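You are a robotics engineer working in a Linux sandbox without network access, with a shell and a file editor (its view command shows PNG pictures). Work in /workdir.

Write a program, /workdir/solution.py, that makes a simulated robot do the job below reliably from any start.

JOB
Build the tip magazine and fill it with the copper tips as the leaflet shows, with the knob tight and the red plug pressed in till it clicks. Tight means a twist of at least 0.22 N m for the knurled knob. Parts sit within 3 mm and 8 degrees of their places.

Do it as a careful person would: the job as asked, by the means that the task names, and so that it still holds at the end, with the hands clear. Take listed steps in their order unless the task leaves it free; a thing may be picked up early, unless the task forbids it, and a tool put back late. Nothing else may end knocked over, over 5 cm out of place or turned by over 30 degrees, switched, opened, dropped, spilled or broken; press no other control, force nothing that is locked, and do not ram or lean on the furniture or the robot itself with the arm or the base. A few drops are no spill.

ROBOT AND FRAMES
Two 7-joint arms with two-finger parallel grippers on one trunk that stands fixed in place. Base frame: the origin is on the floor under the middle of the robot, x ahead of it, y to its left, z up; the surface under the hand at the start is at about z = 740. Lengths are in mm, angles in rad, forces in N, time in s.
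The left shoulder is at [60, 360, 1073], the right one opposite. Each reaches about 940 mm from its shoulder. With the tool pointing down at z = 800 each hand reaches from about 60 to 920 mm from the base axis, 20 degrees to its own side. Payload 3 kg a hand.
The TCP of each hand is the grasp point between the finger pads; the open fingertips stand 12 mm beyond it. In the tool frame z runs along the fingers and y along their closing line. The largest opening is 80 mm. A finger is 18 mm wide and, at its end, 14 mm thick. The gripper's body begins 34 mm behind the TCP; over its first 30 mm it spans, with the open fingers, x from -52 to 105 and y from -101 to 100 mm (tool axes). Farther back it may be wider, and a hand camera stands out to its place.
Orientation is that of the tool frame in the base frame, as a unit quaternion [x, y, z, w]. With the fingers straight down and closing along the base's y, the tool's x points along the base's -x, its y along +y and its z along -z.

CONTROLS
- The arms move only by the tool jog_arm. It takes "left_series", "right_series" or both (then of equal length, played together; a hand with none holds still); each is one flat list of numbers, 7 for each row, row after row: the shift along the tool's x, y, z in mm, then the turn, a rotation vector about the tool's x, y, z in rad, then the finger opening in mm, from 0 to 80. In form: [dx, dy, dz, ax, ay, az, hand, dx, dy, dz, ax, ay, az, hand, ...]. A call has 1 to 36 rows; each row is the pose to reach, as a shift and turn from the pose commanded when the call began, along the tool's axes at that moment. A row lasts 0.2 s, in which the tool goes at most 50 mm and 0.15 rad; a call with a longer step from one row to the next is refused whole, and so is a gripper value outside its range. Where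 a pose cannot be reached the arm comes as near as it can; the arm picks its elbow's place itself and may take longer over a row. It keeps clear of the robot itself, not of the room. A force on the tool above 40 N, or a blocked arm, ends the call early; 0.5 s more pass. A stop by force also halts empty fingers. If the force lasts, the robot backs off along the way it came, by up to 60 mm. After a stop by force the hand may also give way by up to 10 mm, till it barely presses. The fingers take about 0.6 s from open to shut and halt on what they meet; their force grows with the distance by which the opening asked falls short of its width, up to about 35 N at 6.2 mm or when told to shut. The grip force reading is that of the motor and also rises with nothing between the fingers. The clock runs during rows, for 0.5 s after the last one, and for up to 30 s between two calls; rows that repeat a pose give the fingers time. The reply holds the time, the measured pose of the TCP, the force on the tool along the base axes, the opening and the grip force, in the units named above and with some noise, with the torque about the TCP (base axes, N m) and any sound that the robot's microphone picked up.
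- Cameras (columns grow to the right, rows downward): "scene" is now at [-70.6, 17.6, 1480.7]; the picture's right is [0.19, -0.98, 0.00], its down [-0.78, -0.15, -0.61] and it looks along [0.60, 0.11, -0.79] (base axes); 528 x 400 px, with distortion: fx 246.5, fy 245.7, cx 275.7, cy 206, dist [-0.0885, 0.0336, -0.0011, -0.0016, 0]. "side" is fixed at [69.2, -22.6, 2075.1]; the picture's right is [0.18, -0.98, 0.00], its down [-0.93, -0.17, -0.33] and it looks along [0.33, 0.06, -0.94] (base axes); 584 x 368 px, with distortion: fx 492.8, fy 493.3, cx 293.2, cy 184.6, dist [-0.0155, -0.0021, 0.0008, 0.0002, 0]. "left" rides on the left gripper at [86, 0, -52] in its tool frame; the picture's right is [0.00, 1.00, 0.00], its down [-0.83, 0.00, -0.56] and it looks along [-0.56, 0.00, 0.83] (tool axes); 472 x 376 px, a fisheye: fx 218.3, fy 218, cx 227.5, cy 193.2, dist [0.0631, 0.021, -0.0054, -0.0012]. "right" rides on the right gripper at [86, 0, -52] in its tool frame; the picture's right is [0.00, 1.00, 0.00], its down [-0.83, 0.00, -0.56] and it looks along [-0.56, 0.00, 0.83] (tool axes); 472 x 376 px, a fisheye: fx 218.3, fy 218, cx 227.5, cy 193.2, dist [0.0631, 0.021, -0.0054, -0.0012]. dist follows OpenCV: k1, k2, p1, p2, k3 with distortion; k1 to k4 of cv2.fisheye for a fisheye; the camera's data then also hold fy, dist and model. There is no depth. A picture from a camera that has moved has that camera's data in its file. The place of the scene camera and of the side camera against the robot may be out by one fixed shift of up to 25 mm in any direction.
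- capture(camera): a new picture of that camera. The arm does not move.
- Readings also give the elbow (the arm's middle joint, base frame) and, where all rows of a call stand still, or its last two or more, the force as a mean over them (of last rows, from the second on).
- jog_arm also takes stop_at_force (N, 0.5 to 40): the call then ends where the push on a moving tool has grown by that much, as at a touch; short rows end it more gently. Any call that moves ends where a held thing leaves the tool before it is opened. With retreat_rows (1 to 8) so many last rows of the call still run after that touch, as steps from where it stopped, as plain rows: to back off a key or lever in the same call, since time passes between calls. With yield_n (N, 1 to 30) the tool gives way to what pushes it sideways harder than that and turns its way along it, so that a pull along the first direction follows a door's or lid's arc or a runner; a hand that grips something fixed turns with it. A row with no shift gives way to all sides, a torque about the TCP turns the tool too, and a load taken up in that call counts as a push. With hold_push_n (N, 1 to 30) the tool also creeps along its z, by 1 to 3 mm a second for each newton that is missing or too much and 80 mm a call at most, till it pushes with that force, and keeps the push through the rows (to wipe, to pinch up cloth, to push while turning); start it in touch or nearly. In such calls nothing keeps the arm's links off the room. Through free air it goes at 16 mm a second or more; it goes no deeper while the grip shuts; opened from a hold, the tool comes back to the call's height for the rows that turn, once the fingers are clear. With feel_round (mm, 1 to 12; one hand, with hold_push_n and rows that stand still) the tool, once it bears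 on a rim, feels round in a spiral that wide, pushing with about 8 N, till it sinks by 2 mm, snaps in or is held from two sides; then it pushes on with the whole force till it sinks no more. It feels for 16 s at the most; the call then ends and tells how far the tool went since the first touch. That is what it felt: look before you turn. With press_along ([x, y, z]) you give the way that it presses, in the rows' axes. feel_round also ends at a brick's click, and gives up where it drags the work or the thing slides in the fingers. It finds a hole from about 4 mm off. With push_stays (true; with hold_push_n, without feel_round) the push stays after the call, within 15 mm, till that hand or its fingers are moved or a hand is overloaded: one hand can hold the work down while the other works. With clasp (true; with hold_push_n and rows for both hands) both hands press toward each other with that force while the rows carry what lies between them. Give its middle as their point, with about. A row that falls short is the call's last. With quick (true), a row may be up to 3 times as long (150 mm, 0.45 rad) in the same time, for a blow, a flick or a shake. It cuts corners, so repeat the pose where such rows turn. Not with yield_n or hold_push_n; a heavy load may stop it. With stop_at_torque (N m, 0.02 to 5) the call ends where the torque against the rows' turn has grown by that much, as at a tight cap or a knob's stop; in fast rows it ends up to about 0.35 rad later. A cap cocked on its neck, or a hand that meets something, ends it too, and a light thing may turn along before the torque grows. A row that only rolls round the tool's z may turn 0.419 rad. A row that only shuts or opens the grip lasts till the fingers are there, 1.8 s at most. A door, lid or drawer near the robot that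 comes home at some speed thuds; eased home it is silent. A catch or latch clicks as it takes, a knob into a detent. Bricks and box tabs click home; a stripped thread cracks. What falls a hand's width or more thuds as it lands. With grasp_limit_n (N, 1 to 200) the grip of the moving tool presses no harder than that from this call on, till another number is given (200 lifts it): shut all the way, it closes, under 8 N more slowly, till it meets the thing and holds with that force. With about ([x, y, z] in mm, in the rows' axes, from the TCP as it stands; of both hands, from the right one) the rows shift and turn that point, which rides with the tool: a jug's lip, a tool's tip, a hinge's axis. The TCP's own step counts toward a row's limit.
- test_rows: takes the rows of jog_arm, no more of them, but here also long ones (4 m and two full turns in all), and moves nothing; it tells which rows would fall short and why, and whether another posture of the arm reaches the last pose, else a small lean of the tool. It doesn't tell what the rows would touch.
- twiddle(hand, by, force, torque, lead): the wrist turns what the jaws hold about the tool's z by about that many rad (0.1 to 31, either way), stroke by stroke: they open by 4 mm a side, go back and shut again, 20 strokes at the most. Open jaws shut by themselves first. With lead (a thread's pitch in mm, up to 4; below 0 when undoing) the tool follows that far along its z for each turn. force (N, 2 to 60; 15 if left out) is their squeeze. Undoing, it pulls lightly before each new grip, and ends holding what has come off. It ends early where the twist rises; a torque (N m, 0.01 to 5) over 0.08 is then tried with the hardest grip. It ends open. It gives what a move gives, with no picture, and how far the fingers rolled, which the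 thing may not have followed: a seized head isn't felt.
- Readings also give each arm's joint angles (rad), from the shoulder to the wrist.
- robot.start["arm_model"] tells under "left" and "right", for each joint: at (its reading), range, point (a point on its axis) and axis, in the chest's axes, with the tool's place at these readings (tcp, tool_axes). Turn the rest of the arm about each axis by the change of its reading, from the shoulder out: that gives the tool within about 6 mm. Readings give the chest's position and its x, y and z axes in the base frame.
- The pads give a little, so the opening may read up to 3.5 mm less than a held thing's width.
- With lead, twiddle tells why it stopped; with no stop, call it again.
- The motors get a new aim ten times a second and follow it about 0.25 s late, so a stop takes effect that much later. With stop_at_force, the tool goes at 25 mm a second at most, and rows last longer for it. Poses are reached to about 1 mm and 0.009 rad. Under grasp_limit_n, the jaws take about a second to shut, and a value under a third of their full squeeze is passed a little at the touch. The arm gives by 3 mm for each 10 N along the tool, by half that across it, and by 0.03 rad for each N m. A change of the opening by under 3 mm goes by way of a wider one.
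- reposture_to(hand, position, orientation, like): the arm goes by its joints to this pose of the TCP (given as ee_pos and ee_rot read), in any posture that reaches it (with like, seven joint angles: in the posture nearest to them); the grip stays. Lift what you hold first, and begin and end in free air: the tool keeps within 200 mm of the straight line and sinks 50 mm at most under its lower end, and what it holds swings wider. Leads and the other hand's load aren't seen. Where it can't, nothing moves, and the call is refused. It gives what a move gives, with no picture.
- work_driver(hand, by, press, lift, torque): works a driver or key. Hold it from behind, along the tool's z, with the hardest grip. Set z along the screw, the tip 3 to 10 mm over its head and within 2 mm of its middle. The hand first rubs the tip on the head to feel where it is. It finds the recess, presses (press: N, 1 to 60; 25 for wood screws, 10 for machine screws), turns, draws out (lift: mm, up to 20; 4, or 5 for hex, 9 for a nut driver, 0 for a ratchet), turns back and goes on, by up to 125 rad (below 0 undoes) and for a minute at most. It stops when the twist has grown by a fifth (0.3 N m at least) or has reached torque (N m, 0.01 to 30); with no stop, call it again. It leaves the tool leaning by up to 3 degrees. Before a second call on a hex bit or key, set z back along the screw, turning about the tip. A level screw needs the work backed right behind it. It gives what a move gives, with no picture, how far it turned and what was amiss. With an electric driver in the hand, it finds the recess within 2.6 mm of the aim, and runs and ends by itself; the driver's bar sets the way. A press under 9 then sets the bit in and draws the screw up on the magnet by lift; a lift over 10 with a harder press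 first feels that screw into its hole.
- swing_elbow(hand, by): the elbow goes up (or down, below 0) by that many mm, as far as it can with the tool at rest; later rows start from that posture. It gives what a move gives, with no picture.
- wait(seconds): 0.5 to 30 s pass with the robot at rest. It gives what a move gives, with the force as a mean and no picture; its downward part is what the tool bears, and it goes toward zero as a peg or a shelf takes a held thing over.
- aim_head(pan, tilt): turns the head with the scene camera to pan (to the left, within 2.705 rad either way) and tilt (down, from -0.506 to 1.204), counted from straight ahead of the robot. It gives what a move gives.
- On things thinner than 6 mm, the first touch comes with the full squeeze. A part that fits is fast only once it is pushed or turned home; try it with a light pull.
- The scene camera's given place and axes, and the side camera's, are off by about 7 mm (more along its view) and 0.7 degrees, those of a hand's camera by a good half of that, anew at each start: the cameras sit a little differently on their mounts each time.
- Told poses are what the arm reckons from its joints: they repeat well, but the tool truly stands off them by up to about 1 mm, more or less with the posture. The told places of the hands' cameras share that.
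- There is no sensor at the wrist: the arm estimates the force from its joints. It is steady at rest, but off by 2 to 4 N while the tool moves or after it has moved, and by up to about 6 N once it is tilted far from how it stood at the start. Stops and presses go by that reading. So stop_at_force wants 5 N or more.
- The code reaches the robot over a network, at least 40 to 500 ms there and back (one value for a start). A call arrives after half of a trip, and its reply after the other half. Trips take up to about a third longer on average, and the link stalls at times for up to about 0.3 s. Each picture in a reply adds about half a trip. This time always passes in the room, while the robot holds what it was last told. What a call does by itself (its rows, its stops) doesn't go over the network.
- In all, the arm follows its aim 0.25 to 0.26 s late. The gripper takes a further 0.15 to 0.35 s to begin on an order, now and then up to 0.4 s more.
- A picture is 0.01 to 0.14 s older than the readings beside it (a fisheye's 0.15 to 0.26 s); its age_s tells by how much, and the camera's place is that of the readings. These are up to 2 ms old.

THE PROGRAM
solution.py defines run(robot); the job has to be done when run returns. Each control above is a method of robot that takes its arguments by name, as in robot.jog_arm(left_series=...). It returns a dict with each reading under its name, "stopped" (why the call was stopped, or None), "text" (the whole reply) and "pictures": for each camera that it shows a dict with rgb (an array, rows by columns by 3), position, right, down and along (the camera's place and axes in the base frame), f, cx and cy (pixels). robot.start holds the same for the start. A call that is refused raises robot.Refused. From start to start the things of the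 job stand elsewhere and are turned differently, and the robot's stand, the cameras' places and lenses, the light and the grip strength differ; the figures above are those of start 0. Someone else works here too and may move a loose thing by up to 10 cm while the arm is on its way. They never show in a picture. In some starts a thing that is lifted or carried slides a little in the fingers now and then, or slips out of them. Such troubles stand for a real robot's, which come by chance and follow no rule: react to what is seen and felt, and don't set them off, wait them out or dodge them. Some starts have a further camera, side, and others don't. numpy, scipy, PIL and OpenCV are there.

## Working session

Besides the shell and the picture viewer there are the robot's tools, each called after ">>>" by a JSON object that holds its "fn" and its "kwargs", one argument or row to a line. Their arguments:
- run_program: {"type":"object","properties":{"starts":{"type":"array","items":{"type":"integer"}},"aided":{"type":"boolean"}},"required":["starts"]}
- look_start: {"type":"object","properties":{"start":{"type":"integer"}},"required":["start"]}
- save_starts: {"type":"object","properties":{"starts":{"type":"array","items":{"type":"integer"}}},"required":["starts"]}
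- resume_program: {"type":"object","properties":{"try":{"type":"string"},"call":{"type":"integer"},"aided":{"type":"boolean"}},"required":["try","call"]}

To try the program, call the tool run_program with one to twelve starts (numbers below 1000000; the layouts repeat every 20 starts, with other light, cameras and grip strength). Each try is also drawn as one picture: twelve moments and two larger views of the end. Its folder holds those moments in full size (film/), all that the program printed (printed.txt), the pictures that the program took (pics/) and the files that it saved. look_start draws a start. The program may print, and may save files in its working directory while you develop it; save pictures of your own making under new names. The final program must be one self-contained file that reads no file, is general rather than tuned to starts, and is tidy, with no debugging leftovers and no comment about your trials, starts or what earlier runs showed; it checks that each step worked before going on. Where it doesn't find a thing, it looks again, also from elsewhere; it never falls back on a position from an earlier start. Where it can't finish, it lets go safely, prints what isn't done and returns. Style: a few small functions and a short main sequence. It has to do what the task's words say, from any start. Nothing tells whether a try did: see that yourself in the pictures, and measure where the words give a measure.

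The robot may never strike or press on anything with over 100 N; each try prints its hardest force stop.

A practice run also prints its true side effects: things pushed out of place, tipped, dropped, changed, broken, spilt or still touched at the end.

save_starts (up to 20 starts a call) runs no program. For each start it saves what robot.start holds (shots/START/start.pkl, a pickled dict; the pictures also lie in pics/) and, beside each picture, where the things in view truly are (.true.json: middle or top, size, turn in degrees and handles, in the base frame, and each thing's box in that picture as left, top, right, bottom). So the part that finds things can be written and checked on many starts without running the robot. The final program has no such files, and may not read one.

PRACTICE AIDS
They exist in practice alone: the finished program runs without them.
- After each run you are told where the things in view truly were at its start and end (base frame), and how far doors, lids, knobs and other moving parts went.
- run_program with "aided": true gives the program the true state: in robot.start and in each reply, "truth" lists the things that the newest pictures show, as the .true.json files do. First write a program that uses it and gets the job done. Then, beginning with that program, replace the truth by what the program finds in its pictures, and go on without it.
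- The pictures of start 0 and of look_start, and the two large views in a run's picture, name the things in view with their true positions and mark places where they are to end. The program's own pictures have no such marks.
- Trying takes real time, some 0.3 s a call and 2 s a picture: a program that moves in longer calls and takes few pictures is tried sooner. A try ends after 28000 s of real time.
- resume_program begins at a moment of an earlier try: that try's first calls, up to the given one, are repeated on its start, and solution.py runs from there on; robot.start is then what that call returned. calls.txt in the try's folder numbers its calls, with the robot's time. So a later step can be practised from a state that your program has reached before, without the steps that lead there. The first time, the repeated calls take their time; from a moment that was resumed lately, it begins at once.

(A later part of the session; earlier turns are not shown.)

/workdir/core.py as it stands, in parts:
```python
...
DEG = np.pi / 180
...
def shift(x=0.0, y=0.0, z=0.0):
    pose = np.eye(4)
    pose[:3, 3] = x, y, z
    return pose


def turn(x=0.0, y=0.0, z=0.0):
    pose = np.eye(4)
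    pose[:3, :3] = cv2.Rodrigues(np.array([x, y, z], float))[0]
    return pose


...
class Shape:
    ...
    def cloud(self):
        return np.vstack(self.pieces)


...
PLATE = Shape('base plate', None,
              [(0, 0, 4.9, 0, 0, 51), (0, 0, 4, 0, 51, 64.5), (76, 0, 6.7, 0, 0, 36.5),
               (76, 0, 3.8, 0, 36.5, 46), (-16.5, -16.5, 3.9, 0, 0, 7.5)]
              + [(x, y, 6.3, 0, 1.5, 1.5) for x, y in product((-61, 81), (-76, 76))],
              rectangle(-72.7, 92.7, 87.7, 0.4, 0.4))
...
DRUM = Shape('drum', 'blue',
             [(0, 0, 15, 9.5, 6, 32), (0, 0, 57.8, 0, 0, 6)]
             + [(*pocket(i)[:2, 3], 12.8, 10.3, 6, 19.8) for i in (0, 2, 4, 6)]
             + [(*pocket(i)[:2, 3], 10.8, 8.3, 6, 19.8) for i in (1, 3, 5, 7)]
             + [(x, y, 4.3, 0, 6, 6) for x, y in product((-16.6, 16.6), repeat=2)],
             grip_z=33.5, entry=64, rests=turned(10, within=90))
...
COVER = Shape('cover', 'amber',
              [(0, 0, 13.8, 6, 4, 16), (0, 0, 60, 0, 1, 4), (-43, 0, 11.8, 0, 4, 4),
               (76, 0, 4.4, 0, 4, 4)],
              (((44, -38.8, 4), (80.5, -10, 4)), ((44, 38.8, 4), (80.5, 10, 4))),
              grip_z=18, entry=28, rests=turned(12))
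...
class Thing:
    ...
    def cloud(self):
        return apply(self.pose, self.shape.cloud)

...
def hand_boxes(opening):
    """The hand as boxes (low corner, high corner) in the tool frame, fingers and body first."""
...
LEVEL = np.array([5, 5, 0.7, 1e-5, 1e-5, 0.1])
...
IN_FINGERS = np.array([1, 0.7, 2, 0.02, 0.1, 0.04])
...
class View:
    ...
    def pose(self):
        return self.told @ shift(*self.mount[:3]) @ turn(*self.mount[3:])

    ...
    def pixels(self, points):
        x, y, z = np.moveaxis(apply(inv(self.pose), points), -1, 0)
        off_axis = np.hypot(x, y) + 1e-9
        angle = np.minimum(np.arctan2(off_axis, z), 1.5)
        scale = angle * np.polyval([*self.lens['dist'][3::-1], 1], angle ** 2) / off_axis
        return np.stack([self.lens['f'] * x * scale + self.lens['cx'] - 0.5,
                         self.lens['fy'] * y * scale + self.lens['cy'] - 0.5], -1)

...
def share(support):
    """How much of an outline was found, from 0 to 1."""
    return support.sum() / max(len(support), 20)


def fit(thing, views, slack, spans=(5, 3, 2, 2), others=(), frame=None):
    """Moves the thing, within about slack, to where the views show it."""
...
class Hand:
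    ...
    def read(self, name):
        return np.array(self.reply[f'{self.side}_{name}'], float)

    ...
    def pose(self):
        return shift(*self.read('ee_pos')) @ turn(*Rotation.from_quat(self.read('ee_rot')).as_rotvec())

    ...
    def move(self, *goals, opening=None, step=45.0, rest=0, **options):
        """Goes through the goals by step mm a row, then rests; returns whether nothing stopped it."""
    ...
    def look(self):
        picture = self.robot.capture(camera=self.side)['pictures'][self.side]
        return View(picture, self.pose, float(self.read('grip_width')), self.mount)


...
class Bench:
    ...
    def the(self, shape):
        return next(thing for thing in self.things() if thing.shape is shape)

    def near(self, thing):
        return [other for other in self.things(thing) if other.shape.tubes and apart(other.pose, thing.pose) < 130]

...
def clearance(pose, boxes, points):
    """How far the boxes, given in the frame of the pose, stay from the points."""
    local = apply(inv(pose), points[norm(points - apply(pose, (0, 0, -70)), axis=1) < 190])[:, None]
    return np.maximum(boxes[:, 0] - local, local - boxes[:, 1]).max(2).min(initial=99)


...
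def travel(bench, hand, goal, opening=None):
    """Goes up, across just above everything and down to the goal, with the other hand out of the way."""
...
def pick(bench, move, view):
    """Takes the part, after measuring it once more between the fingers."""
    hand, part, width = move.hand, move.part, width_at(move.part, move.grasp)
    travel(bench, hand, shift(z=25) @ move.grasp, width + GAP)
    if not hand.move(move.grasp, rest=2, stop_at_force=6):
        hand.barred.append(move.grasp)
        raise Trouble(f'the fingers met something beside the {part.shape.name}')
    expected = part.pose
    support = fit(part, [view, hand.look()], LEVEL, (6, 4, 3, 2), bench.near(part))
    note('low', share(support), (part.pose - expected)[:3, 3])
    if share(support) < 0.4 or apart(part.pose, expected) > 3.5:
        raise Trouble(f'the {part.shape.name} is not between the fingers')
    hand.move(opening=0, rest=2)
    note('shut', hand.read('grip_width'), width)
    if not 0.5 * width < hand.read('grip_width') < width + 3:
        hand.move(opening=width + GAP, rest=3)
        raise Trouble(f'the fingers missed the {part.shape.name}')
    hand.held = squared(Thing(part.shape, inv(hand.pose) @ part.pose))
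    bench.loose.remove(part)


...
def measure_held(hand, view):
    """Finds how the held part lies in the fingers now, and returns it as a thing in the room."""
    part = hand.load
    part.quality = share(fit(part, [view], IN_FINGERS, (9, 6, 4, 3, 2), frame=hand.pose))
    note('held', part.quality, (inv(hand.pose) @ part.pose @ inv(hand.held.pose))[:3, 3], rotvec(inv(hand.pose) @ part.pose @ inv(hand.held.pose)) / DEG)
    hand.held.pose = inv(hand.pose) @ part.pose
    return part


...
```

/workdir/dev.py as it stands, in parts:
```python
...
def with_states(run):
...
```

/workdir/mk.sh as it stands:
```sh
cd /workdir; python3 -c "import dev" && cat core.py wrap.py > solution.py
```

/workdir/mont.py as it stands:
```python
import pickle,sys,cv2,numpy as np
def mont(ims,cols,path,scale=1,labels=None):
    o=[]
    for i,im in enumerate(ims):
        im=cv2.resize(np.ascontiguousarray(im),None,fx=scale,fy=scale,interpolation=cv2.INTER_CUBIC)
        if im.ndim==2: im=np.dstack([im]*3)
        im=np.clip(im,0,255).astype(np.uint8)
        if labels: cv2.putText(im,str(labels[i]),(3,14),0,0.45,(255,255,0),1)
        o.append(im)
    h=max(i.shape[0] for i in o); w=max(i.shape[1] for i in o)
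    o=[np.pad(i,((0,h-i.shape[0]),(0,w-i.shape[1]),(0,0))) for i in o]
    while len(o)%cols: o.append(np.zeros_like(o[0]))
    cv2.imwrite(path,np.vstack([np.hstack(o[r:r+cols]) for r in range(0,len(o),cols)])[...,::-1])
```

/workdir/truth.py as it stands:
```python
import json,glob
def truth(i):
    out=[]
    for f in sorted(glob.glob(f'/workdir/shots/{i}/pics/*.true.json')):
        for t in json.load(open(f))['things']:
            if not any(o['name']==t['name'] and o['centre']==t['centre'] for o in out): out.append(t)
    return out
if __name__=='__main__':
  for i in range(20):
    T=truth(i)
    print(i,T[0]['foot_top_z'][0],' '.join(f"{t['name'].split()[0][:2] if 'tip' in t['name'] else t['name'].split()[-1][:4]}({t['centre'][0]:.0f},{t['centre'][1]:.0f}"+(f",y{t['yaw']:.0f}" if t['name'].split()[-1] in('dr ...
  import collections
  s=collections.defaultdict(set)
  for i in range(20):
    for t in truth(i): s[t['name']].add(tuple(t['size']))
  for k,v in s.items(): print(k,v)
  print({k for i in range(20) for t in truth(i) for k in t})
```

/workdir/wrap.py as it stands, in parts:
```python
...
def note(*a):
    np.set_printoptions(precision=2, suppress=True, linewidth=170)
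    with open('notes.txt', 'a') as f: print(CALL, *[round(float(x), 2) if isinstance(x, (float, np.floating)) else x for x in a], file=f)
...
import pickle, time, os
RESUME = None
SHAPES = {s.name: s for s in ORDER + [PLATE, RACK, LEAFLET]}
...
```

View /workdir/v/a.png

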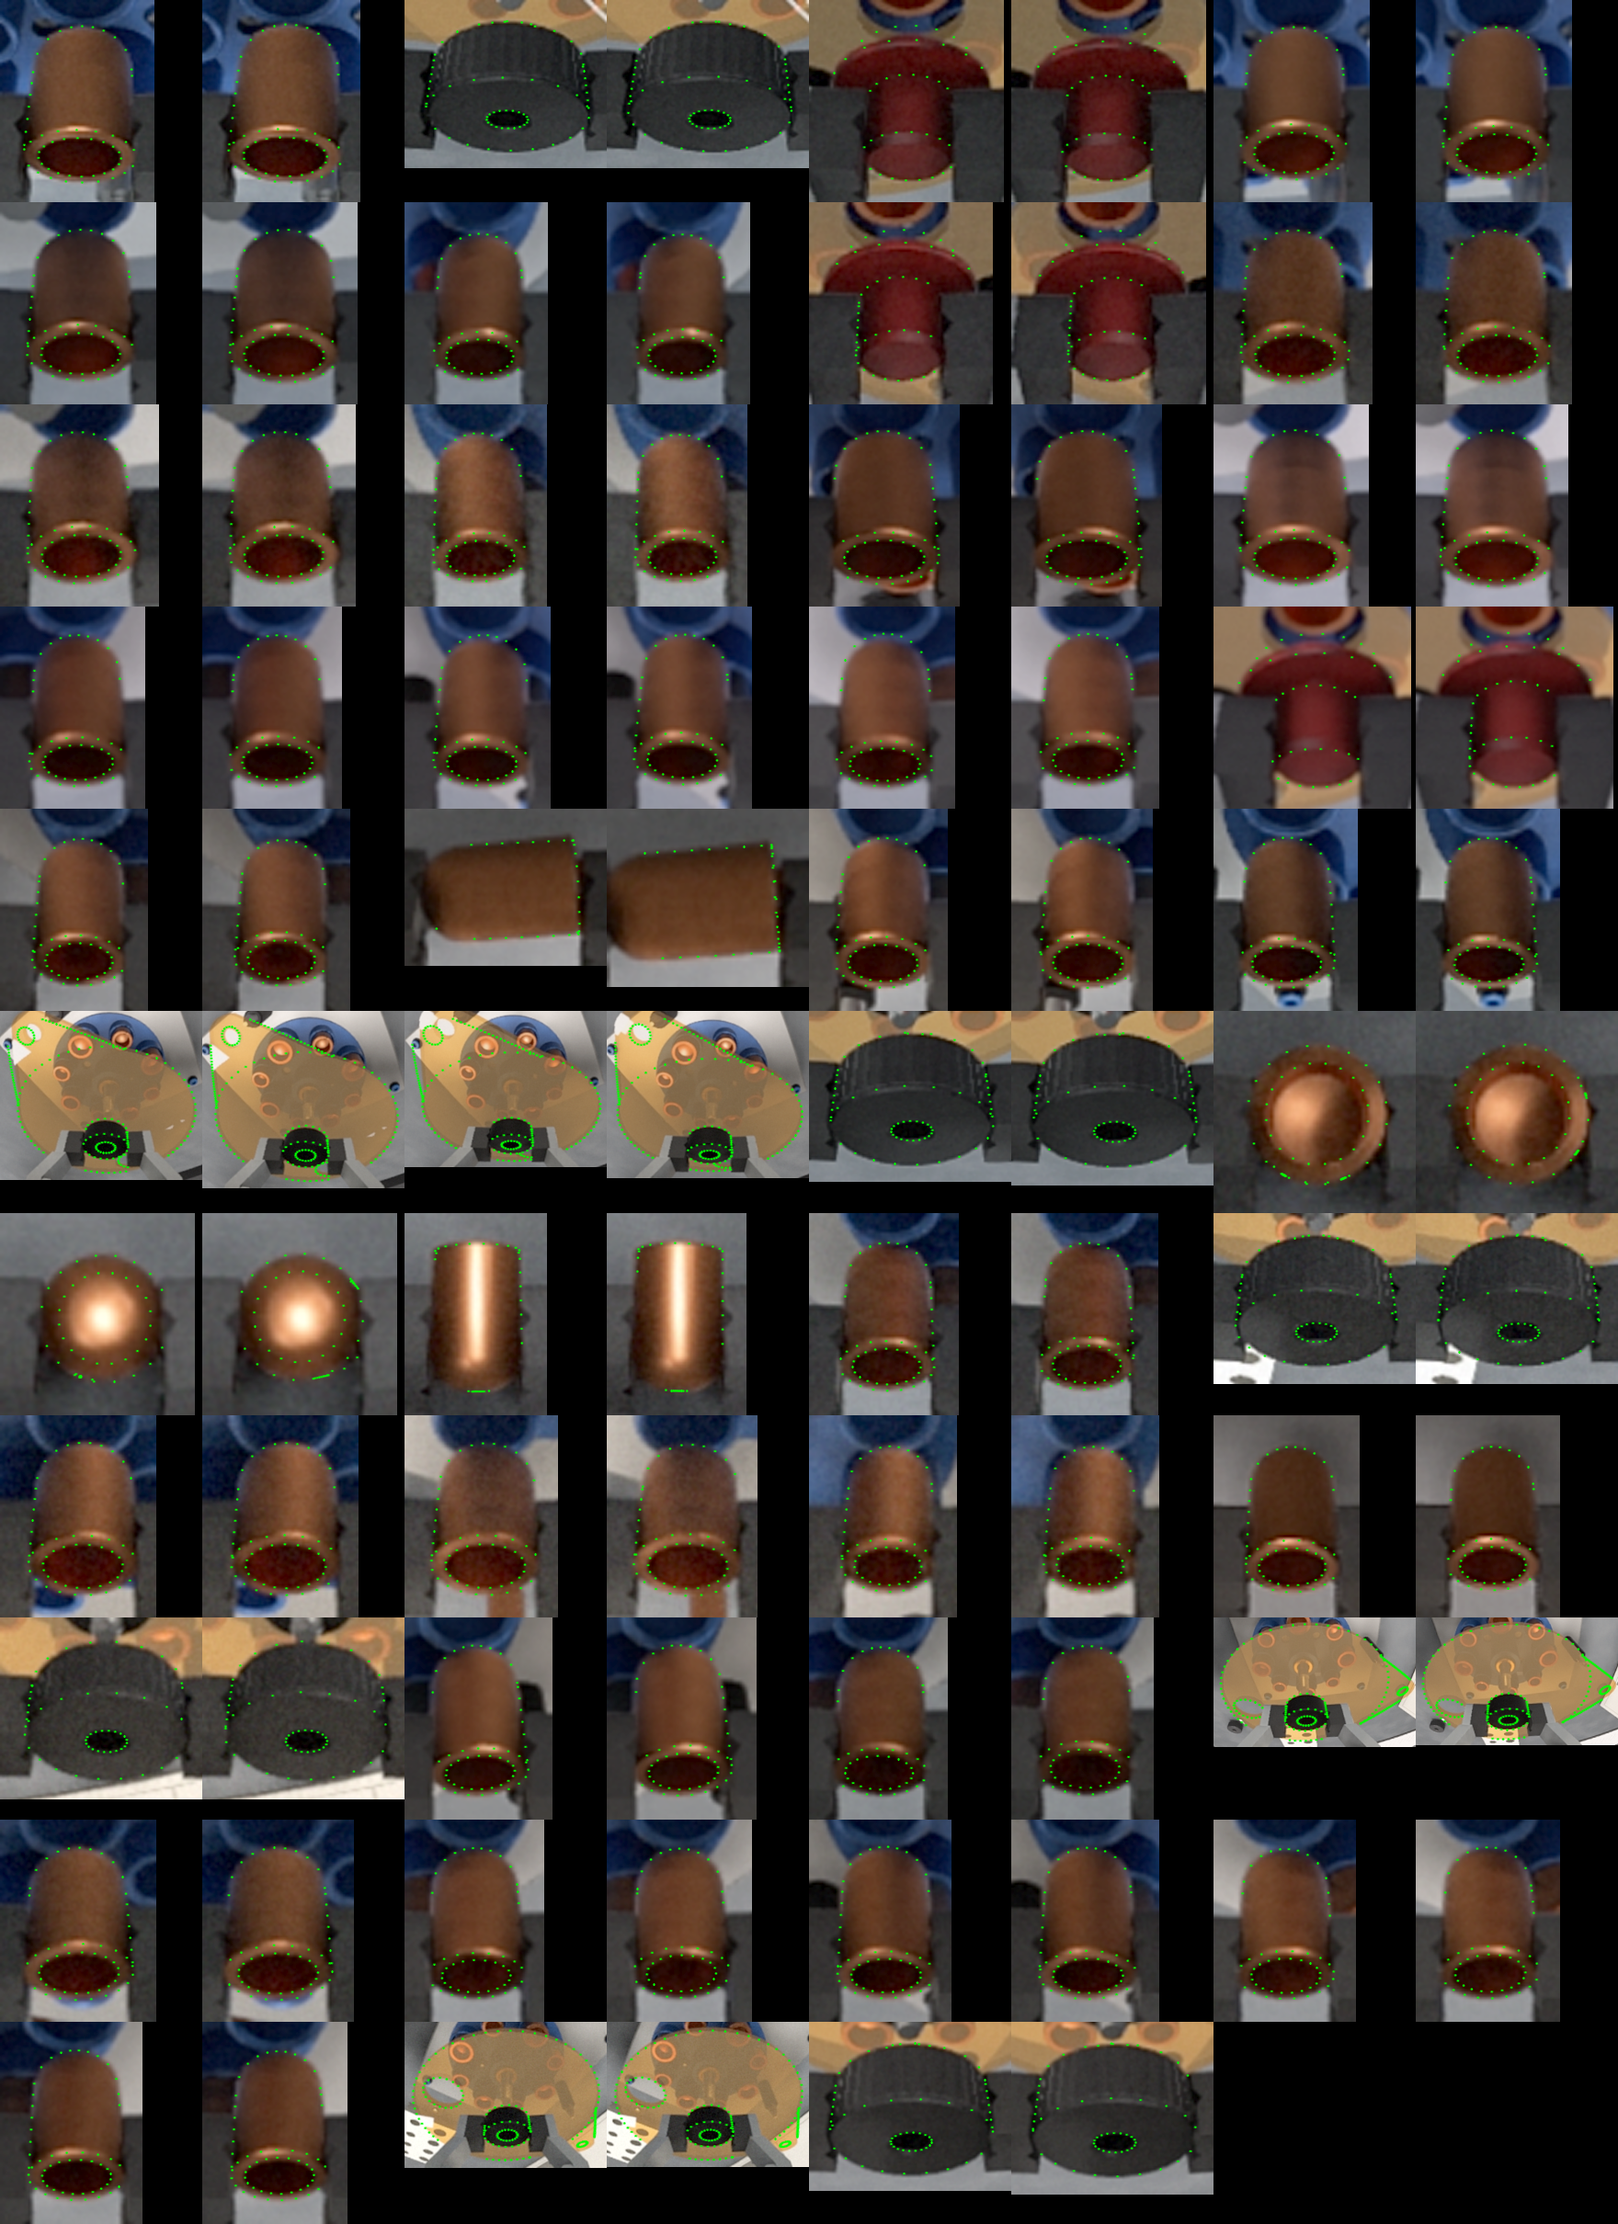

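```bash
cd /workdir && cat > ed.py <<'E'
def sub(f,a,b):
    f=f if '/' in f or f.endswith('.py') else next(__import__('glob').iglob(f'/workdir/src/{f}_*.py'))
    s=open(f).read(); assert s.count(a)==1,(f,a,s.count(a)); open(f,'w').write(s.replace(a,b))
E
python3 - <<'E'
from ed import sub
sub('g','''    part = hand.load
    part.quality = share(fit(part, [view], IN_FINGERS, (9, 6, 4, 3, 2), frame=hand.pose))
''','''    shape, guesses = hand.held.shape, []
    for slid, pitch, yaw in product((0, 5), (0, -8, 8), (0, -4, 4, -8, 8) if shape in (DRUM, COVER) else (0,)):
        guess = Thing(shape, hand.pose @ shift(z=slid) @ turn(0, pitch * DEG, yaw * DEG) @ hand.held.pose)
        guess.quality = share(fit(guess, [view], IN_FINGERS, (9, 6, 4, 3, 2), frame=hand.pose))
        guesses.append(guess)
    part = max(guesses, key=lambda guess: guess.quality)
''')
sub('g','''    expected = part.pose
    support = fit(part, [view, hand.look()], LEVEL, (6, 4, 3, 2), bench.near(part))
    note('low', share(support), (part.pose - expected)[:3, 3])
    if share(support) < 0.4 or''','''    expected, close_view = part.pose, hand.look()
    support = fit(part, [close_view], LEVEL, (6, 4, 3, 2), bench.near(part))
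    fit(part, [view, close_view], LEVEL, (4, 3, 2), bench.near(part))
    note('low', share(support), (part.pose - expected)[:3, 3])
    if share(support) < 0.35 or''')
E
cat > inject.py <<'E'
# practice only: drops parts on purpose to exercise the recovery
START = int(os.getcwd().split('start')[-1].split('_')[0])
RNG = np.random.default_rng(START)
_aim_at_seat, DROPPED = aim_at_seat, set()
def aim_at_seat(bench, move, place):
    n = len(bench.built)
    if n in DROPS.get(START, DROPS.get(None, ())) and n not in DROPPED:
        DROPPED.add(n); hand = move.hand
        a, r = RNG.uniform(0, 6.28), RNG.uniform(*SPREAD)
        goal = shift(z=hand.held.shape.entry + 14) @ move.base.pose @ place @ inv(hand.held.pose)
        goal[:2, 3] = bench.the(PLATE).pose[:2, 3] + (r * np.cos(a), r * np.sin(a))
        box = np.vstack([hand_boxes(30), [[hand.held.cloud.min(0), hand.held.cloud.max(0)]]])
        while clearance(goal, box, bench.cloud()) < 22: goal[2, 3] += 5
        travel(bench, hand, goal)
        note('DROP', hand.held.shape.name, goal[:3, 3] - bench.the(PLATE).pose[:3, 3])
        hand.move(opening=hand.read('grip_width') + 10, rest=4); hand.move(opening=0, rest=3)
    return _aim_at_seat(bench, move, place)
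E
cat > mkinj.sh <<'E'
# usage: sh mkinj.sh "DROPS={...}; SPREAD=(10,75)" [resume tuple]
cd /workdir; python3 -c "import dev" && python3 - "$1" "${2:-None}" <<'P'
import sys
w=open('wrap.py').read().replace('#EXTRA',sys.argv[1]+'\n'+open('inject.py').read()).replace('RESUME = None','RESUME = '+sys.argv[2])
open('solution.py','w').write(open('core.py').read()+w)
P
E
sh mkinj.sh "DROPS={2:(2,3,4,5),5:(6,7,8,9),6:(0,12),12:(10,11),3:(1,11,12)}; SPREAD=(10,70)"
```

```text
(no output)
```

>>> {"fn": "run_program", "kwargs": {
  "starts": [2,5,6,12,3],
  "aided": true
}}

```text
start 2: the program ran to its end; ended at 924 s after 297 calls; force stops 0; side effects: none; picture: runs/013_start2/film.png
truly, at the start (base frame, mm): bronze bush middle [643.0, 147.0, 758.0], turned -105.0 degrees; magazine drum middle [536.0, 206.0, 756.0], turned 108.0 degrees; large copper tip middle [689.0, -199.0, 753.0], turned -105.0 degrees; small copper tip middle [453.0, -44.0, 752.0], turned 0.0 degrees; large copper tip middle [432.0, -172.0, 753.0], turned -41.0 degrees; small copper tip middle [387.0, -256.0, 752.0], turned -22.0 degrees; large copper tip middle [502.0, -259.0, 753.0], turned 54.0 degrees; small copper tip middle [739.0, -149.0, 752.0], turned -91.0 degrees; large copper tip middle [760.0, -299.0, 753.0], turned -5.0 degrees; small copper tip middle [461.0, -87.0, 752.0], turned 66.0 degrees; amber magazine cover middle [740.0, 278.0, 748.0], turned -52.0 degrees; knurled knob middle [783.0, 71.0, 749.0], turned 157.0 degrees; dust plug middle [506.0, -65.0, 750.0], turned -171.0 degrees
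truly, at the end (base frame, mm): bronze bush middle [628.0, 20.0, 772.0], turned -116.0 degrees; magazine drum middle [629.0, 20.0, 770.0], turned 89.0 degrees; large copper tip middle [630.0, 63.0, 772.0], turned -56.0 degrees; small copper tip middle [408.0, -90.0, 748.0], turned -44.0 degrees; large copper tip middle [610.0, 35.0, 778.0], turned -102.0 degrees; small copper tip middle [387.0, -256.0, 752.0], turned -22.0 degrees; large copper tip middle [628.0, -22.0, 772.0], turned 70.0 degrees; small copper tip middle [739.0, -149.0, 752.0], turned -91.0 degrees; large copper tip middle [586.0, 21.0, 772.0], turned -4.0 degrees; small copper tip middle [461.0, -87.0, 752.0], turned 66.0 degrees; amber magazine cover middle [740.0, 278.0, 748.0], turned -52.0 degrees; knurled knob middle [783.0, 71.0, 749.0], turned 157.0 degrees; dust plug middle [506.0, -65.0, 750.0], turned -171.0 degrees
Trying again, since a part slipped out of the fingers.
Trying again, since a part slipped out of the fingers.
Trying again, since a part slipped out of the fingers.
Trying again, since the large tip is not where it was.
Trying again, since no large tip can be taken.
Trying again, since no large tip can be taken.
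Trying again, since no large tip can be taken.
Trying again, since no large tip can be taken.
Trying again, since no large tip can be taken.
Trying again, since no large tip can be taken.
Trying again, since no large tip can be taken.
Trying again, since no large tip can be taken.
Trying again, since no large tip can be taken.
Trying again, since no large tip can be taken.
Trying again, since no large tip can be taken.
Trying again, since no large tip can be taken.
Trying again, since no large tip can be taken.
Trying again, since no large tip can be taken.
Stopped, since the large tip could not be put in. Not fitted: large tip, small tip, small tip, small tip, small tip, cover, knob, red plug

start 5: the program ran to its end; ended at 944 s after 344 calls; force stops 0; side effects: none; picture: runs/013_start5/film.png
truly, at the start (base frame, mm): bronze bush middle [419.0, 7.0, 758.0], turned 9.0 degrees; magazine drum middle [467.0, 202.0, 756.0], turned -60.0 degrees; large copper tip middle [375.0, -113.0, 753.0], turned 110.0 degrees; small copper tip middle [674.0, -259.0, 752.0], turned -162.0 degrees; large copper tip middle [441.0, -204.0, 753.0], turned 43.0 degrees; small copper tip middle [407.0, 51.0, 752.0], turned 80.0 degrees; large copper tip middle [670.0, -320.0, 753.0], turned 169.0 degrees; small copper tip middle [710.0, -199.0, 752.0], turned -150.0 degrees; large copper tip middle [459.0, -143.0, 753.0], turned -132.0 degrees; small copper tip middle [719.0, -73.0, 752.0], turned 111.0 degrees; amber magazine cover middle [661.0, 347.0, 748.0], turned -129.0 degrees; knurled knob middle [644.0, -119.0, 749.0], turned -169.0 degrees; dust plug middle [712.0, 2.0, 750.0], turned 145.0 degrees; leaflet middle [888.0, -54.0, 873.0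], turned -83.0 degrees
truly, at the end (base frame, mm): bronze bush middle [578.0, 21.0, 772.0], turned 28.0 degrees; magazine drum middle [579.0, 21.0, 770.0], turned -90.0 degrees; large copper tip middle [579.0, -22.0, 772.0], turned 101.0 degrees; small copper tip middle [556.0, 12.0, 771.0], turned -78.0 degrees; large copper tip middle [621.0, 21.0, 772.0], turned 76.0 degrees; small copper tip middle [548.0, 51.0, 771.0], turned -58.0 degrees; large copper tip middle [578.0, 64.0, 772.0], turned -161.0 degrees; small copper tip middle [609.0, -10.0, 771.0], turned -167.0 degrees; large copper tip middle [536.0, 21.0, 772.0], turned -158.0 degrees; small copper tip middle [589.0, 41.0, 767.0], turned -125.0 degrees; amber magazine cover middle [661.0, 347.0, 748.0], turned -129.0 degrees; knurled knob middle [644.0, -119.0, 749.0], turned -169.0 degrees; dust plug middle [712.0, 2.0, 750.0], turned 145.0 degrees
Trying again, since a part slipped out of the fingers.
Trying again, since a part slipped out of the fingers.
Trying again, since a part slipped out of the fingers.
Trying again, since a part slipped out of the fingers.
Trying again, since no small tip can be taken.
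Trying again, since no small tip can be taken.
Trying again, since no small tip can be taken.
Trying again, since no small tip can be taken.
Trying again, since no small tip can be taken.
Trying again, since no small tip can be taken.
Trying again, since no small tip can be taken.
Trying again, since no small tip can be taken.
Trying again, since no small tip can be taken.
Trying again, since no small tip can be taken.
Trying again, since no small tip can be taken.
Trying again, since no small tip can be taken.
Trying again, since no small tip can be taken.
Stopped, since the small tip could not be put in. Not fitted: small tip, small tip, cover, knob, red plug

start 6: the program ran to its end; ended at 682 s after 249 calls; force stops 0; side effects: none; picture: runs/013_start6/film.png
truly, at the start (base frame, mm): bronze bush middle [644.0, 158.0, 758.0], turned -158.0 degrees; magazine drum middle [381.0, 159.0, 756.0], turned -159.0 degrees; large copper tip middle [445.0, -227.0, 753.0], turned -103.0 degrees; small copper tip middle [657.0, -179.0, 752.0], turned -63.0 degrees; large copper tip middle [391.0, 11.0, 753.0], turned -102.0 degrees; small copper tip middle [616.0, -281.0, 752.0], turned 104.0 degrees; large copper tip middle [462.0, -7.0, 753.0], turned 24.0 degrees; small copper tip middle [401.0, -184.0, 752.0], turned -2.0 degrees; large copper tip middle [630.0, -359.0, 753.0], turned 121.0 degrees; small copper tip middle [432.0, -300.0, 752.0], turned 0.0 degrees; amber magazine cover middle [699.0, 302.0, 748.0], turned 148.0 degrees; knurled knob middle [651.0, -111.0, 749.0], turned -28.0 degrees; dust plug middle [666.0, -275.0, 750.0], turned -39.0 degrees; leaflet middle [848.0, -46.0, 873.0], turned -95.0 degrees
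truly, at the end (base frame, mm): bronze bush middle [578.0, 20.0, 772.0], turned -139.0 degrees; magazine drum middle [578.0, 20.0, 770.0], turned 180.0 degrees; large copper tip middle [578.0, -22.0, 772.0], turned -84.0 degrees; small copper tip middle [548.0, -10.0, 771.0], turned 13.0 degrees; large copper tip middle [536.0, 21.0, 772.0], turned -63.0 degrees; small copper tip middle [610.0, 51.0, 771.0], turned -170.0 degrees; large copper tip middle [579.0, 64.0, 772.0], turned 13.0 degrees; small copper tip middle [609.0, -10.0, 771.0], turned -30.0 degrees; large copper tip middle [622.0, 20.0, 772.0], turned 122.0 degrees; small copper tip middle [548.0, 51.0, 771.0], turned -5.0 degrees; amber magazine cover middle [591.0, 20.0, 798.0], turned -90.0 degrees; knurled knob middle [578.0, 20.0, 815.0], turned -33.0 degrees; dust plug middle [535.0, 20.0, 799.0], turned -39.0 degrees
Trying again, since a part slipped out of the fingers.
Trying again, since a part slipped out of the fingers.
The magazine is built and filled, the knob is tight and the plug has clicked in.

start 12: the program ran to its end; ended at 1270 s after 528 calls; force stops 0; side effects: none; picture: runs/013_start12/film.png
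truly, at the start (base frame, mm): bronze bush middle [599.0, 198.0, 758.0], turned -56.0 degrees; magazine drum middle [466.0, 331.0, 756.0], turned -172.0 degrees; large copper tip middle [620.0, -165.0, 753.0], turned -7.0 degrees; small copper tip middle [684.0, 103.0, 752.0], turned 45.0 degrees; large copper tip middle [674.0, -81.0, 753.0], turned 116.0 degrees; small copper tip middle [673.0, -218.0, 752.0], turned 144.0 degrees; large copper tip middle [401.0, 7.0, 753.0], turned -2.0 degrees; small copper tip middle [667.0, -166.0, 752.0], turned -81.0 degrees; large copper tip middle [363.0, -109.0, 753.0], turned -4.0 degrees; small copper tip middle [403.0, -58.0, 752.0], turned 147.0 degrees; amber magazine cover middle [707.0, 372.0, 748.0], turned -71.0 degrees; knurled knob middle [452.0, -6.0, 749.0], turned -39.0 degrees; dust plug middle [517.0, -296.0, 750.0], turned -85.0 degrees
truly, at the end (base frame, mm): bronze bush middle [578.0, 70.0, 772.0], turned -68.0 degrees; magazine drum middle [578.0, 70.0, 770.0], turned -180.0 degrees; large copper tip middle [578.0, 112.0, 772.0], turned 28.0 degrees; small copper tip middle [548.0, 100.0, 771.0], turned -60.0 degrees; large copper tip middle [621.0, 70.0, 772.0], turned 94.0 degrees; small copper tip middle [609.0, 40.0, 771.0], turned 138.0 degrees; large copper tip middle [535.0, 69.0, 772.0], turned 41.0 degrees; small copper tip middle [608.0, 100.0, 771.0], turned -7.0 degrees; large copper tip middle [578.0, 27.0, 772.0], turned -14.0 degrees; small copper tip middle [548.0, 40.0, 771.0], turned -170.0 degrees; amber magazine cover middle [607.0, 190.0, 757.0], turned -63.0 degrees; knurled knob middle [452.0, -6.0, 749.0], turned -39.0 degrees; dust plug middle [517.0, -296.0, 750.0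], turned -85.0 degrees
Trying again, since a part slipped out of the fingers.
Trying again, since no cover can be taken.
Trying again, since no cover can be taken.
Trying again, since no cover can be taken.
Trying again, since no cover can be taken.
Trying again, since no cover can be taken.
Trying again, since no cover can be taken.
Trying again, since no cover can be taken.
Trying again, since no cover can be taken.
Trying again, since no cover can be taken.
Trying again, since no cover can be taken.
Trying again, since no cover can be taken.
Trying again, since no cover can be taken.
Trying again, since no cover can be taken.
Stopped, since the cover could not be put in. Not fitted: cover, knob, red plug

start 3: the program ran to its end; ended at 1352 s after 406 calls; force stops 0; side effects: none; picture: runs/013_start3/film.png
truly, at the start (base frame, mm): bronze bush middle [712.0, 70.0, 758.0], turned 9.0 degrees; magazine drum middle [429.0, 218.0, 756.0], turned -43.0 degrees; large copper tip middle [658.0, -266.0, 753.0], turned 66.0 degrees; small copper tip middle [401.0, -277.0, 752.0], turned 70.0 degrees; large copper tip middle [599.0, 201.0, 753.0], turned -68.0 degrees; small copper tip middle [650.0, -79.0, 752.0], turned -107.0 degrees; large copper tip middle [350.0, 26.0, 753.0], turned 101.0 degrees; small copper tip middle [421.0, -182.0, 752.0], turned -61.0 degrees; large copper tip middle [460.0, -3.0, 753.0], turned 115.0 degrees; small copper tip middle [616.0, -31.0, 752.0], turned -114.0 degrees; amber magazine cover middle [700.0, 314.0, 748.0], turned -82.0 degrees; knurled knob middle [476.0, -340.0, 749.0], turned 125.0 degrees; dust plug middle [441.0, 71.0, 750.0], turned 73.0 degrees; leaflet middle [868.0, -18.0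, 873.0], turned -89.0 degrees
truly, at the end (base frame, mm): bronze bush middle [578.0, 70.0, 772.0], turned 2.0 degrees; magazine drum middle [604.0, 121.0, 800.0], turned -65.0 degrees; large copper tip middle [658.0, -266.0, 753.0], turned 66.0 degrees; small copper tip middle [401.0, -277.0, 752.0], turned 70.0 degrees; large copper tip middle [599.0, 201.0, 753.0], turned -68.0 degrees; small copper tip middle [650.0, -79.0, 752.0], turned -107.0 degrees; large copper tip middle [350.0, 26.0, 753.0], turned 101.0 degrees; small copper tip middle [421.0, -182.0, 752.0], turned -61.0 degrees; large copper tip middle [460.0, -3.0, 753.0], turned 115.0 degrees; small copper tip middle [616.0, -31.0, 752.0], turned -114.0 degrees; amber magazine cover middle [700.0, 314.0, 748.0], turned -82.0 degrees; knurled knob middle [476.0, -340.0, 749.0], turned 125.0 degrees; dust plug middle [441.0, 71.0, 750.0], turned 73.0 degrees
Trying again, since a part slipped out of the fingers.
Trying again, since no drum can be taken.
Trying again, since no drum can be taken.
Trying again, since no drum can be taken.
Trying again, since no drum can be taken.
Trying again, since no drum can be taken.
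Trying again, since no drum can be taken.
Trying again, since no drum can be taken.
Trying again, since no drum can be taken.
Trying again, since no drum can be taken.
Trying again, since no drum can be taken.
Trying again, since no drum can be taken.
Trying again, since no drum can be taken.
Trying again, since no drum can be taken.
Stopped, since the drum could not be put in. Not fitted: drum, large tip, large tip, large tip, large tip, small tip, small tip, small tip, small tip, cover, knob, red plug
```

```bash
cd /workdir && python3 ev.py 013 | cut -c1-130 | awk '/^==/{n=0} n++<45'
```

```text
== 013_start12
44 feel [-0.11  0.02 -0.31] bronze bush
175 DROP cover [ -0.29  66.8  105.55]
177 TROUBLE a part slipped out of the fingers
183 stock (0, 8, 18, 34, 54, 72) ['cover']
189 stock (0, 8, 18, 34, 54, 72) ['cover']
193 stock (0,) ['cover']
200 stock (0, 8, 18, 34, 54, 72) ['cover']
204 stock (0,) ['cover']
208 stock (0,) ['cover']
212 stock (0,) ['cover']
212 TROUBLE no cover can be taken
222 stock (0, 8, 18, 34, 54, 72) ['cover']
226 stock (0,) ['cover']
230 stock (0,) ['cover']
234 stock (0,) ['cover']
238 stock (0,) ['cover']
238 TROUBLE no cover can be taken
248 stock (0, 8, 18, 34, 54, 72) ['cover']
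252 stock (0,) ['cover']
256 stock (0,) ['cover']
260 stock (0,) ['cover']
264 stock (0,) ['cover']
264 TROUBLE no cover can be taken
274 stock (0, 8, 18, 34, 54, 72) ['cover']
278 stock (0,) ['cover']
282 stock (0,) ['cover']
286 stock (0,) ['cover']
290 stock (0,) ['cover']
290 TROUBLE no cover can be taken
300 stock (0, 8, 18, 34, 54, 72) ['cover']
304 stock (0,) ['cover']
308 stock (0,) ['cover']
312 stock (0,) ['cover']
316 stock (0,) ['cover']
316 TROUBLE no cover can be taken
326 stock (0, 8, 18, 34, 54, 72) ['cover']
330 stock (0,) ['cover']
334 stock (0,) ['cover']
338 stock (0,) ['cover']
342 stock (0,) ['cover']
342 TROUBLE no cover can be taken
352 stock (0, 8, 18, 34, 54, 72) ['cover']
356 stock (0,) ['cover']
360 stock (0,) ['cover']
== 013_start2
44 feel [ 0.62 -0.79 -1.06] bronze bush
68 DROP large tip [ -2.01  27.84 116.64]
70 TROUBLE a part slipped out of the fingers
77 stock (0, 8, 18, 34, 54, 72) ['large tip']
85 stock (0, 8, 18, 34, 54, 72) ['large tip']
89 stock (0,) ['large tip']
96 found large tip q0.58 [609.8  32.3 776.6] t109 b38
118 DROP large tip [  6.06 -14.28 116.11]
120 TROUBLE a part slipped out of the fingers
127 found large tip q0.66 [674.8 -65.9 764.6] t89 b116
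127 found large tip q0.64 [610.9  35.8 779.1] t123 b-123
127 plan shift_move right large tip q0.66 [674.8 -65.9 764.6] t89 b116 -> [427.44  66.93 749.65]
140 left large tip q0.00 [429.2  81.6 749.9] t90 b83
153 plan flip_move left large tip q0.00 [429.2  81.6 749.7] t90 b83 -> [424.05 113.89 740.13]
166 left large tip q0.00 [423.2 115.2 754.5] t4 b138
173 DROP large tip [-43.5  -31.52 101.18]
175 TROUBLE a part slipped out of the fingers
183 found large tip q0.83 [560.5 -19.1 764.2] t92 b-180
183 found large tip q0.34 [559.8 -20.5 778.4] t165 b156
183 plan flip_move right large tip q0.34 [559.8 -20.5 778.4] t165 b156 -> [434.39  83.68 753.76]
185 TROUBLE the large tip is not where it was
191 found large tip q0.73 [560.3 -19.1 764.2] t90 b-180
191 found large tip q0.45 [609.7  34.7 777. ] t120 b-125
191 plan flip_move right large tip q0.73 [560.3 -19.1 764.2] t90 b-180 -> [425.28  75.87 740.14]
202 left large tip q0.00 [423.8  74.2 753.3] t3 b-126
217 TROUBLE no large tip can be taken
223 found large tip q0.41 [609.   33.2 774.7] t112 b56
223 TROUBLE no large tip can be taken
229 found large tip q0.68 [611.4  35.9 779.4] t124 b-126
229 TROUBLE no large tip can be taken
235 found large tip q0.53 [610.3  33.1 776.8] t107 b36
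235 TROUBLE no large tip can be taken
241 found large tip q0.69 [611.5  35.7 779.1] t125 b-126
241 TROUBLE no large tip can be taken
247 found large tip q0.57 [611.4  35.6 779.3] t124 b-127
247 TROUBLE no large tip can be taken
253 found large tip q0.67 [611.5  35.8 779.4] t123 b-125
253 TROUBLE no large tip can be taken
259 found large tip q0.50 [609.9  33.2 776.8] t106 b35
259 TROUBLE no large tip can be taken
265 found large tip q0.51 [610.4  33.1 776.9] t107 b37
265 TROUBLE no large tip can be taken
271 found large tip q0.71 [611.4  35.8 779.7] t125 b-126
271 TROUBLE no large tip can be taken
== 013_start3
43 feel [ 0.34 -1.02 -0.85] bronze bush
53 DROP drum [ 20.79  12.4  121.54]
55 TROUBLE a part slipped out of the fingers
61 stock (0, 8, 18, 34, 54, 72) ['drum']
67 stock (0, 8, 18, 34, 54, 72) ['drum']
71 stock (0,) ['drum']
78 stock (0, 8, 18, 34, 54, 72) ['drum']
82 stock (0,) ['drum']
86 stock (0,) ['drum']
90 stock (0,) ['drum']
90 TROUBLE no drum can be taken
100 stock (0, 8, 18, 34, 54, 72) ['drum']
104 stock (0,) ['drum']
108 stock (0,) ['drum']
112 stock (0,) ['drum']
116 stock (0,) ['drum']
116 TROUBLE no drum can be taken
126 stock (0, 8, 18, 34, 54, 72) ['drum']
130 stock (0,) ['drum']
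134 stock (0,) ['drum']
138 stock (0,) ['drum']
142 stock (0,) ['drum']
142 TROUBLE no drum can be taken
152 stock (0, 8, 18, 34, 54, 72) ['drum']
156 stock (0,) ['drum']
160 stock (0,) ['drum']
164 stock (0,) ['drum']
168 stock (0,) ['drum']
168 TROUBLE no drum can be taken
178 stock (0, 8, 18, 34, 54, 72) ['drum']
182 stock (0,) ['drum']
186 stock (0,) ['drum']
190 stock (0,) ['drum']
194 stock (0,) ['drum']
194 TROUBLE no drum can be taken
204 stock (0, 8, 18, 34, 54, 72) ['drum']
208 stock (0,) ['drum']
212 stock (0,) ['drum']
216 stock (0,) ['drum']
220 stock (0,) ['drum']
220 TROUBLE no drum can be taken
230 stock (0, 8, 18, 34, 54, 72) ['drum']
234 stock (0,) ['drum']
238 stock (0,) ['drum']
== 013_start5
44 feel [ 0.26 -1.39 -2.07] bronze bush
82 STOP row 11 (right hand): the held thing left the tool
82 TROUBLE a part slipped out of the fingers
88 found large tip q0.74 [ 455.8 -197.7  754.2] t180 b44
88 found large tip q0.68 [ 459.3 -142.1  753. ] t1
114 plan flip_move right large tip q0.74 [ 455.8 -197.7  754.2] t180 b44 -> [ 382.91 -186.69  756.77]
125 left large tip q0.00 [ 370.1 -192.7  755.1] t94 b-152
125 plan shift_move right large tip q0.00 [ 370.1 -192.7  749.7] t90 b-152 -> [375.66 -86.12 749.73]
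136 left large tip q0.00 [377.5 -99.8 751.1] t90 b-81
136 plan flip_move right large tip q0.00 [377.5 -99.8 749.7] t90 b-81 -> [ 373.16 -103.46  740.13]
147 left large tip q0.00 [ 371.1 -104.7  753.8] t3 b-136
169 DROP small tip [ 19.67 -55.07 102.48]
171 TROUBLE a part slipped out of the fingers
178 found small tip q0.75 [608.  -57.8 762.3] t89 b-67
178 plan flip_move right small tip q0.75 [608.  -57.8 762.3] t89 b-67 -> [371.99 -75.07 740.04]
186 held 0.88 [-0.6  -0.08  1.67] [-0.12  4.98  0.72]
189 left small tip q0.00 [369.4 -77.  752.9] t0
209 DROP small tip [-27.03  -2.57 116.63]
211 TROUBLE a part slipped out of the fingers
219 stock (0, 8, 18, 34, 54, 72) ['small tip']
227 stock (0, 8, 18, 34, 54, 72) ['small tip']
231 stock (0,) ['small tip']
238 found small tip q0.39 [556.2  11.  772.1] t75 b-81
260 DROP small tip [ 31.13  10.96 117.23]
262 TROUBLE a part slipped out of the fingers
270 found small tip q0.43 [589.6  40.8 767.2] t89 b-30
270 found small tip q0.33 [556.6  10.  771.4] t100 b97
270 TROUBLE no small tip can be taken
276 found small tip q0.40 [591.2  39.7 773.7] t173 b136
276 found small tip q0.38 [560.7   6.2 759.1] t24 b-119
276 TROUBLE no small tip can be taken
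282 found small tip q0.45 [589.3  40.7 767.3] t91 b-33
282 found small tip q0.38 [561.    5.7 758.5] t29 b-138
282 TROUBLE no small tip can be taken
288 found small tip q0.42 [589.   40.8 767.1] t90 b-32
288 found small tip q0.40 [561.3   6.  757.3] t29 b-129
288 TROUBLE no small tip can be taken
294 found small tip q0.41 [560.    7.6 760.2] t30 b-122
294 found small tip q0.38 [591.   39.1 772.2] t171 b138
294 TROUBLE no small tip can be taken
300 found small tip q0.38 [589.9  40.9 767.5] t87 b-27
300 found small tip q0.32 [555.8   9.8 770.1] t20 b-85
300 TROUBLE no small tip can be taken
306 found small tip q0.42 [589.5  41.  767.2] t89 b-29
== 013_start6
40 DROP bronze bush [-29.73  -7.22 124.14]
42 TROUBLE a part slipped out of the fingers
48 found bronze bush q0.48 [547.8  14.  771.7] t1
59 feel [-0.06 -1.29 -0.55] bronze bush
210 feel [ 0.27 -1.86  0.47] knob q0.65
215 twiddle [-0.58 -0.06 -0.63] ['fingers rolled: 4.381', 'strokes: 4', 
224 DROP red plug [-22.06  23.83 116.38]
226 TROUBLE a part slipped out of the fingers
234 found red plug q0.47 [554.8  44.  804.1] t1
249 real 471 cpu 28
min {'hover': (0.58, 'large'), 'low': (0.48, 'knob'), 'held': (0.58, 'knob'), 'base': (0.7, 'small'), 'set': (0.68, 'red')}
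```

```bash
cd /workdir && cat > t2.py <<'E'
from dev import *
ims=[]
for run,c0,c1,name in(('013_start2',217,223,'large'),('013_start5',263,270,'small'),('013_start12',177,183,'cover'),('013_start3',55,61,'drum')):
    V,log,state,N=with_states(run)
    for c,v in V.items():
        if c0<c<=c1:
            T=[t for t in v.truth if name in t['name'] and t.get('tilt',0)>5]
            q=v.pixels(np.array(T[0]['centre'],float)).astype(int) if T else np.array([236,200]); r=70 if name in('large','small') else 120
            im=cv2.getRectSubPix(v.lens['rgb'],(2*r,2*r),tuple(map(float,q))); ims.append(cv2.resize(im,(400,400),interpolation=cv2.INTER_CUBIC))
    print(run,T)
mont(ims,3,'v/a.png')
E
python3 t2.py
```

```text
013_start2 [{'name': 'large copper tip', 'centre': [610.0, 35.0, 778.0], 'size': [20.0, 20.0, 27.0], 'yaw': -102.0, 'tilt': 125, 'foot_top_z': [761.0, 796.0]}]
013_start5 [{'name': 'small copper tip', 'centre': [556.0, 12.0, 771.0], 'size': [16.0, 16.0, 25.0], 'yaw': -78.0, 'tilt': 40, 'foot_top_z': [755.0, 787.0]}, {'name': 'small copper tip', 'centre': [589.0, 41.0, 767.0], 'size': [16.0, 16.0, 25.0], 'yaw': -125.0, 'tilt': 90, 'foot_top_z': [757.0, 776.0]}]
013_start12 [{'name': 'amber magazine cover', 'centre': [607.0, 190.0, 757.0], 'size': [118.0, 143.0, 16.0], 'yaw': -63.0, 'tilt': 10, 'foot_top_z': [735.0, 779.0]}]
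013_start3 [{'name': 'magazine drum', 'centre': [604.0, 121.0, 800.0], 'size': [114.0, 114.0, 32.0], 'yaw': -65.0, 'tilt': 36, 'foot_top_z': [740.0, 861.0]}]
```

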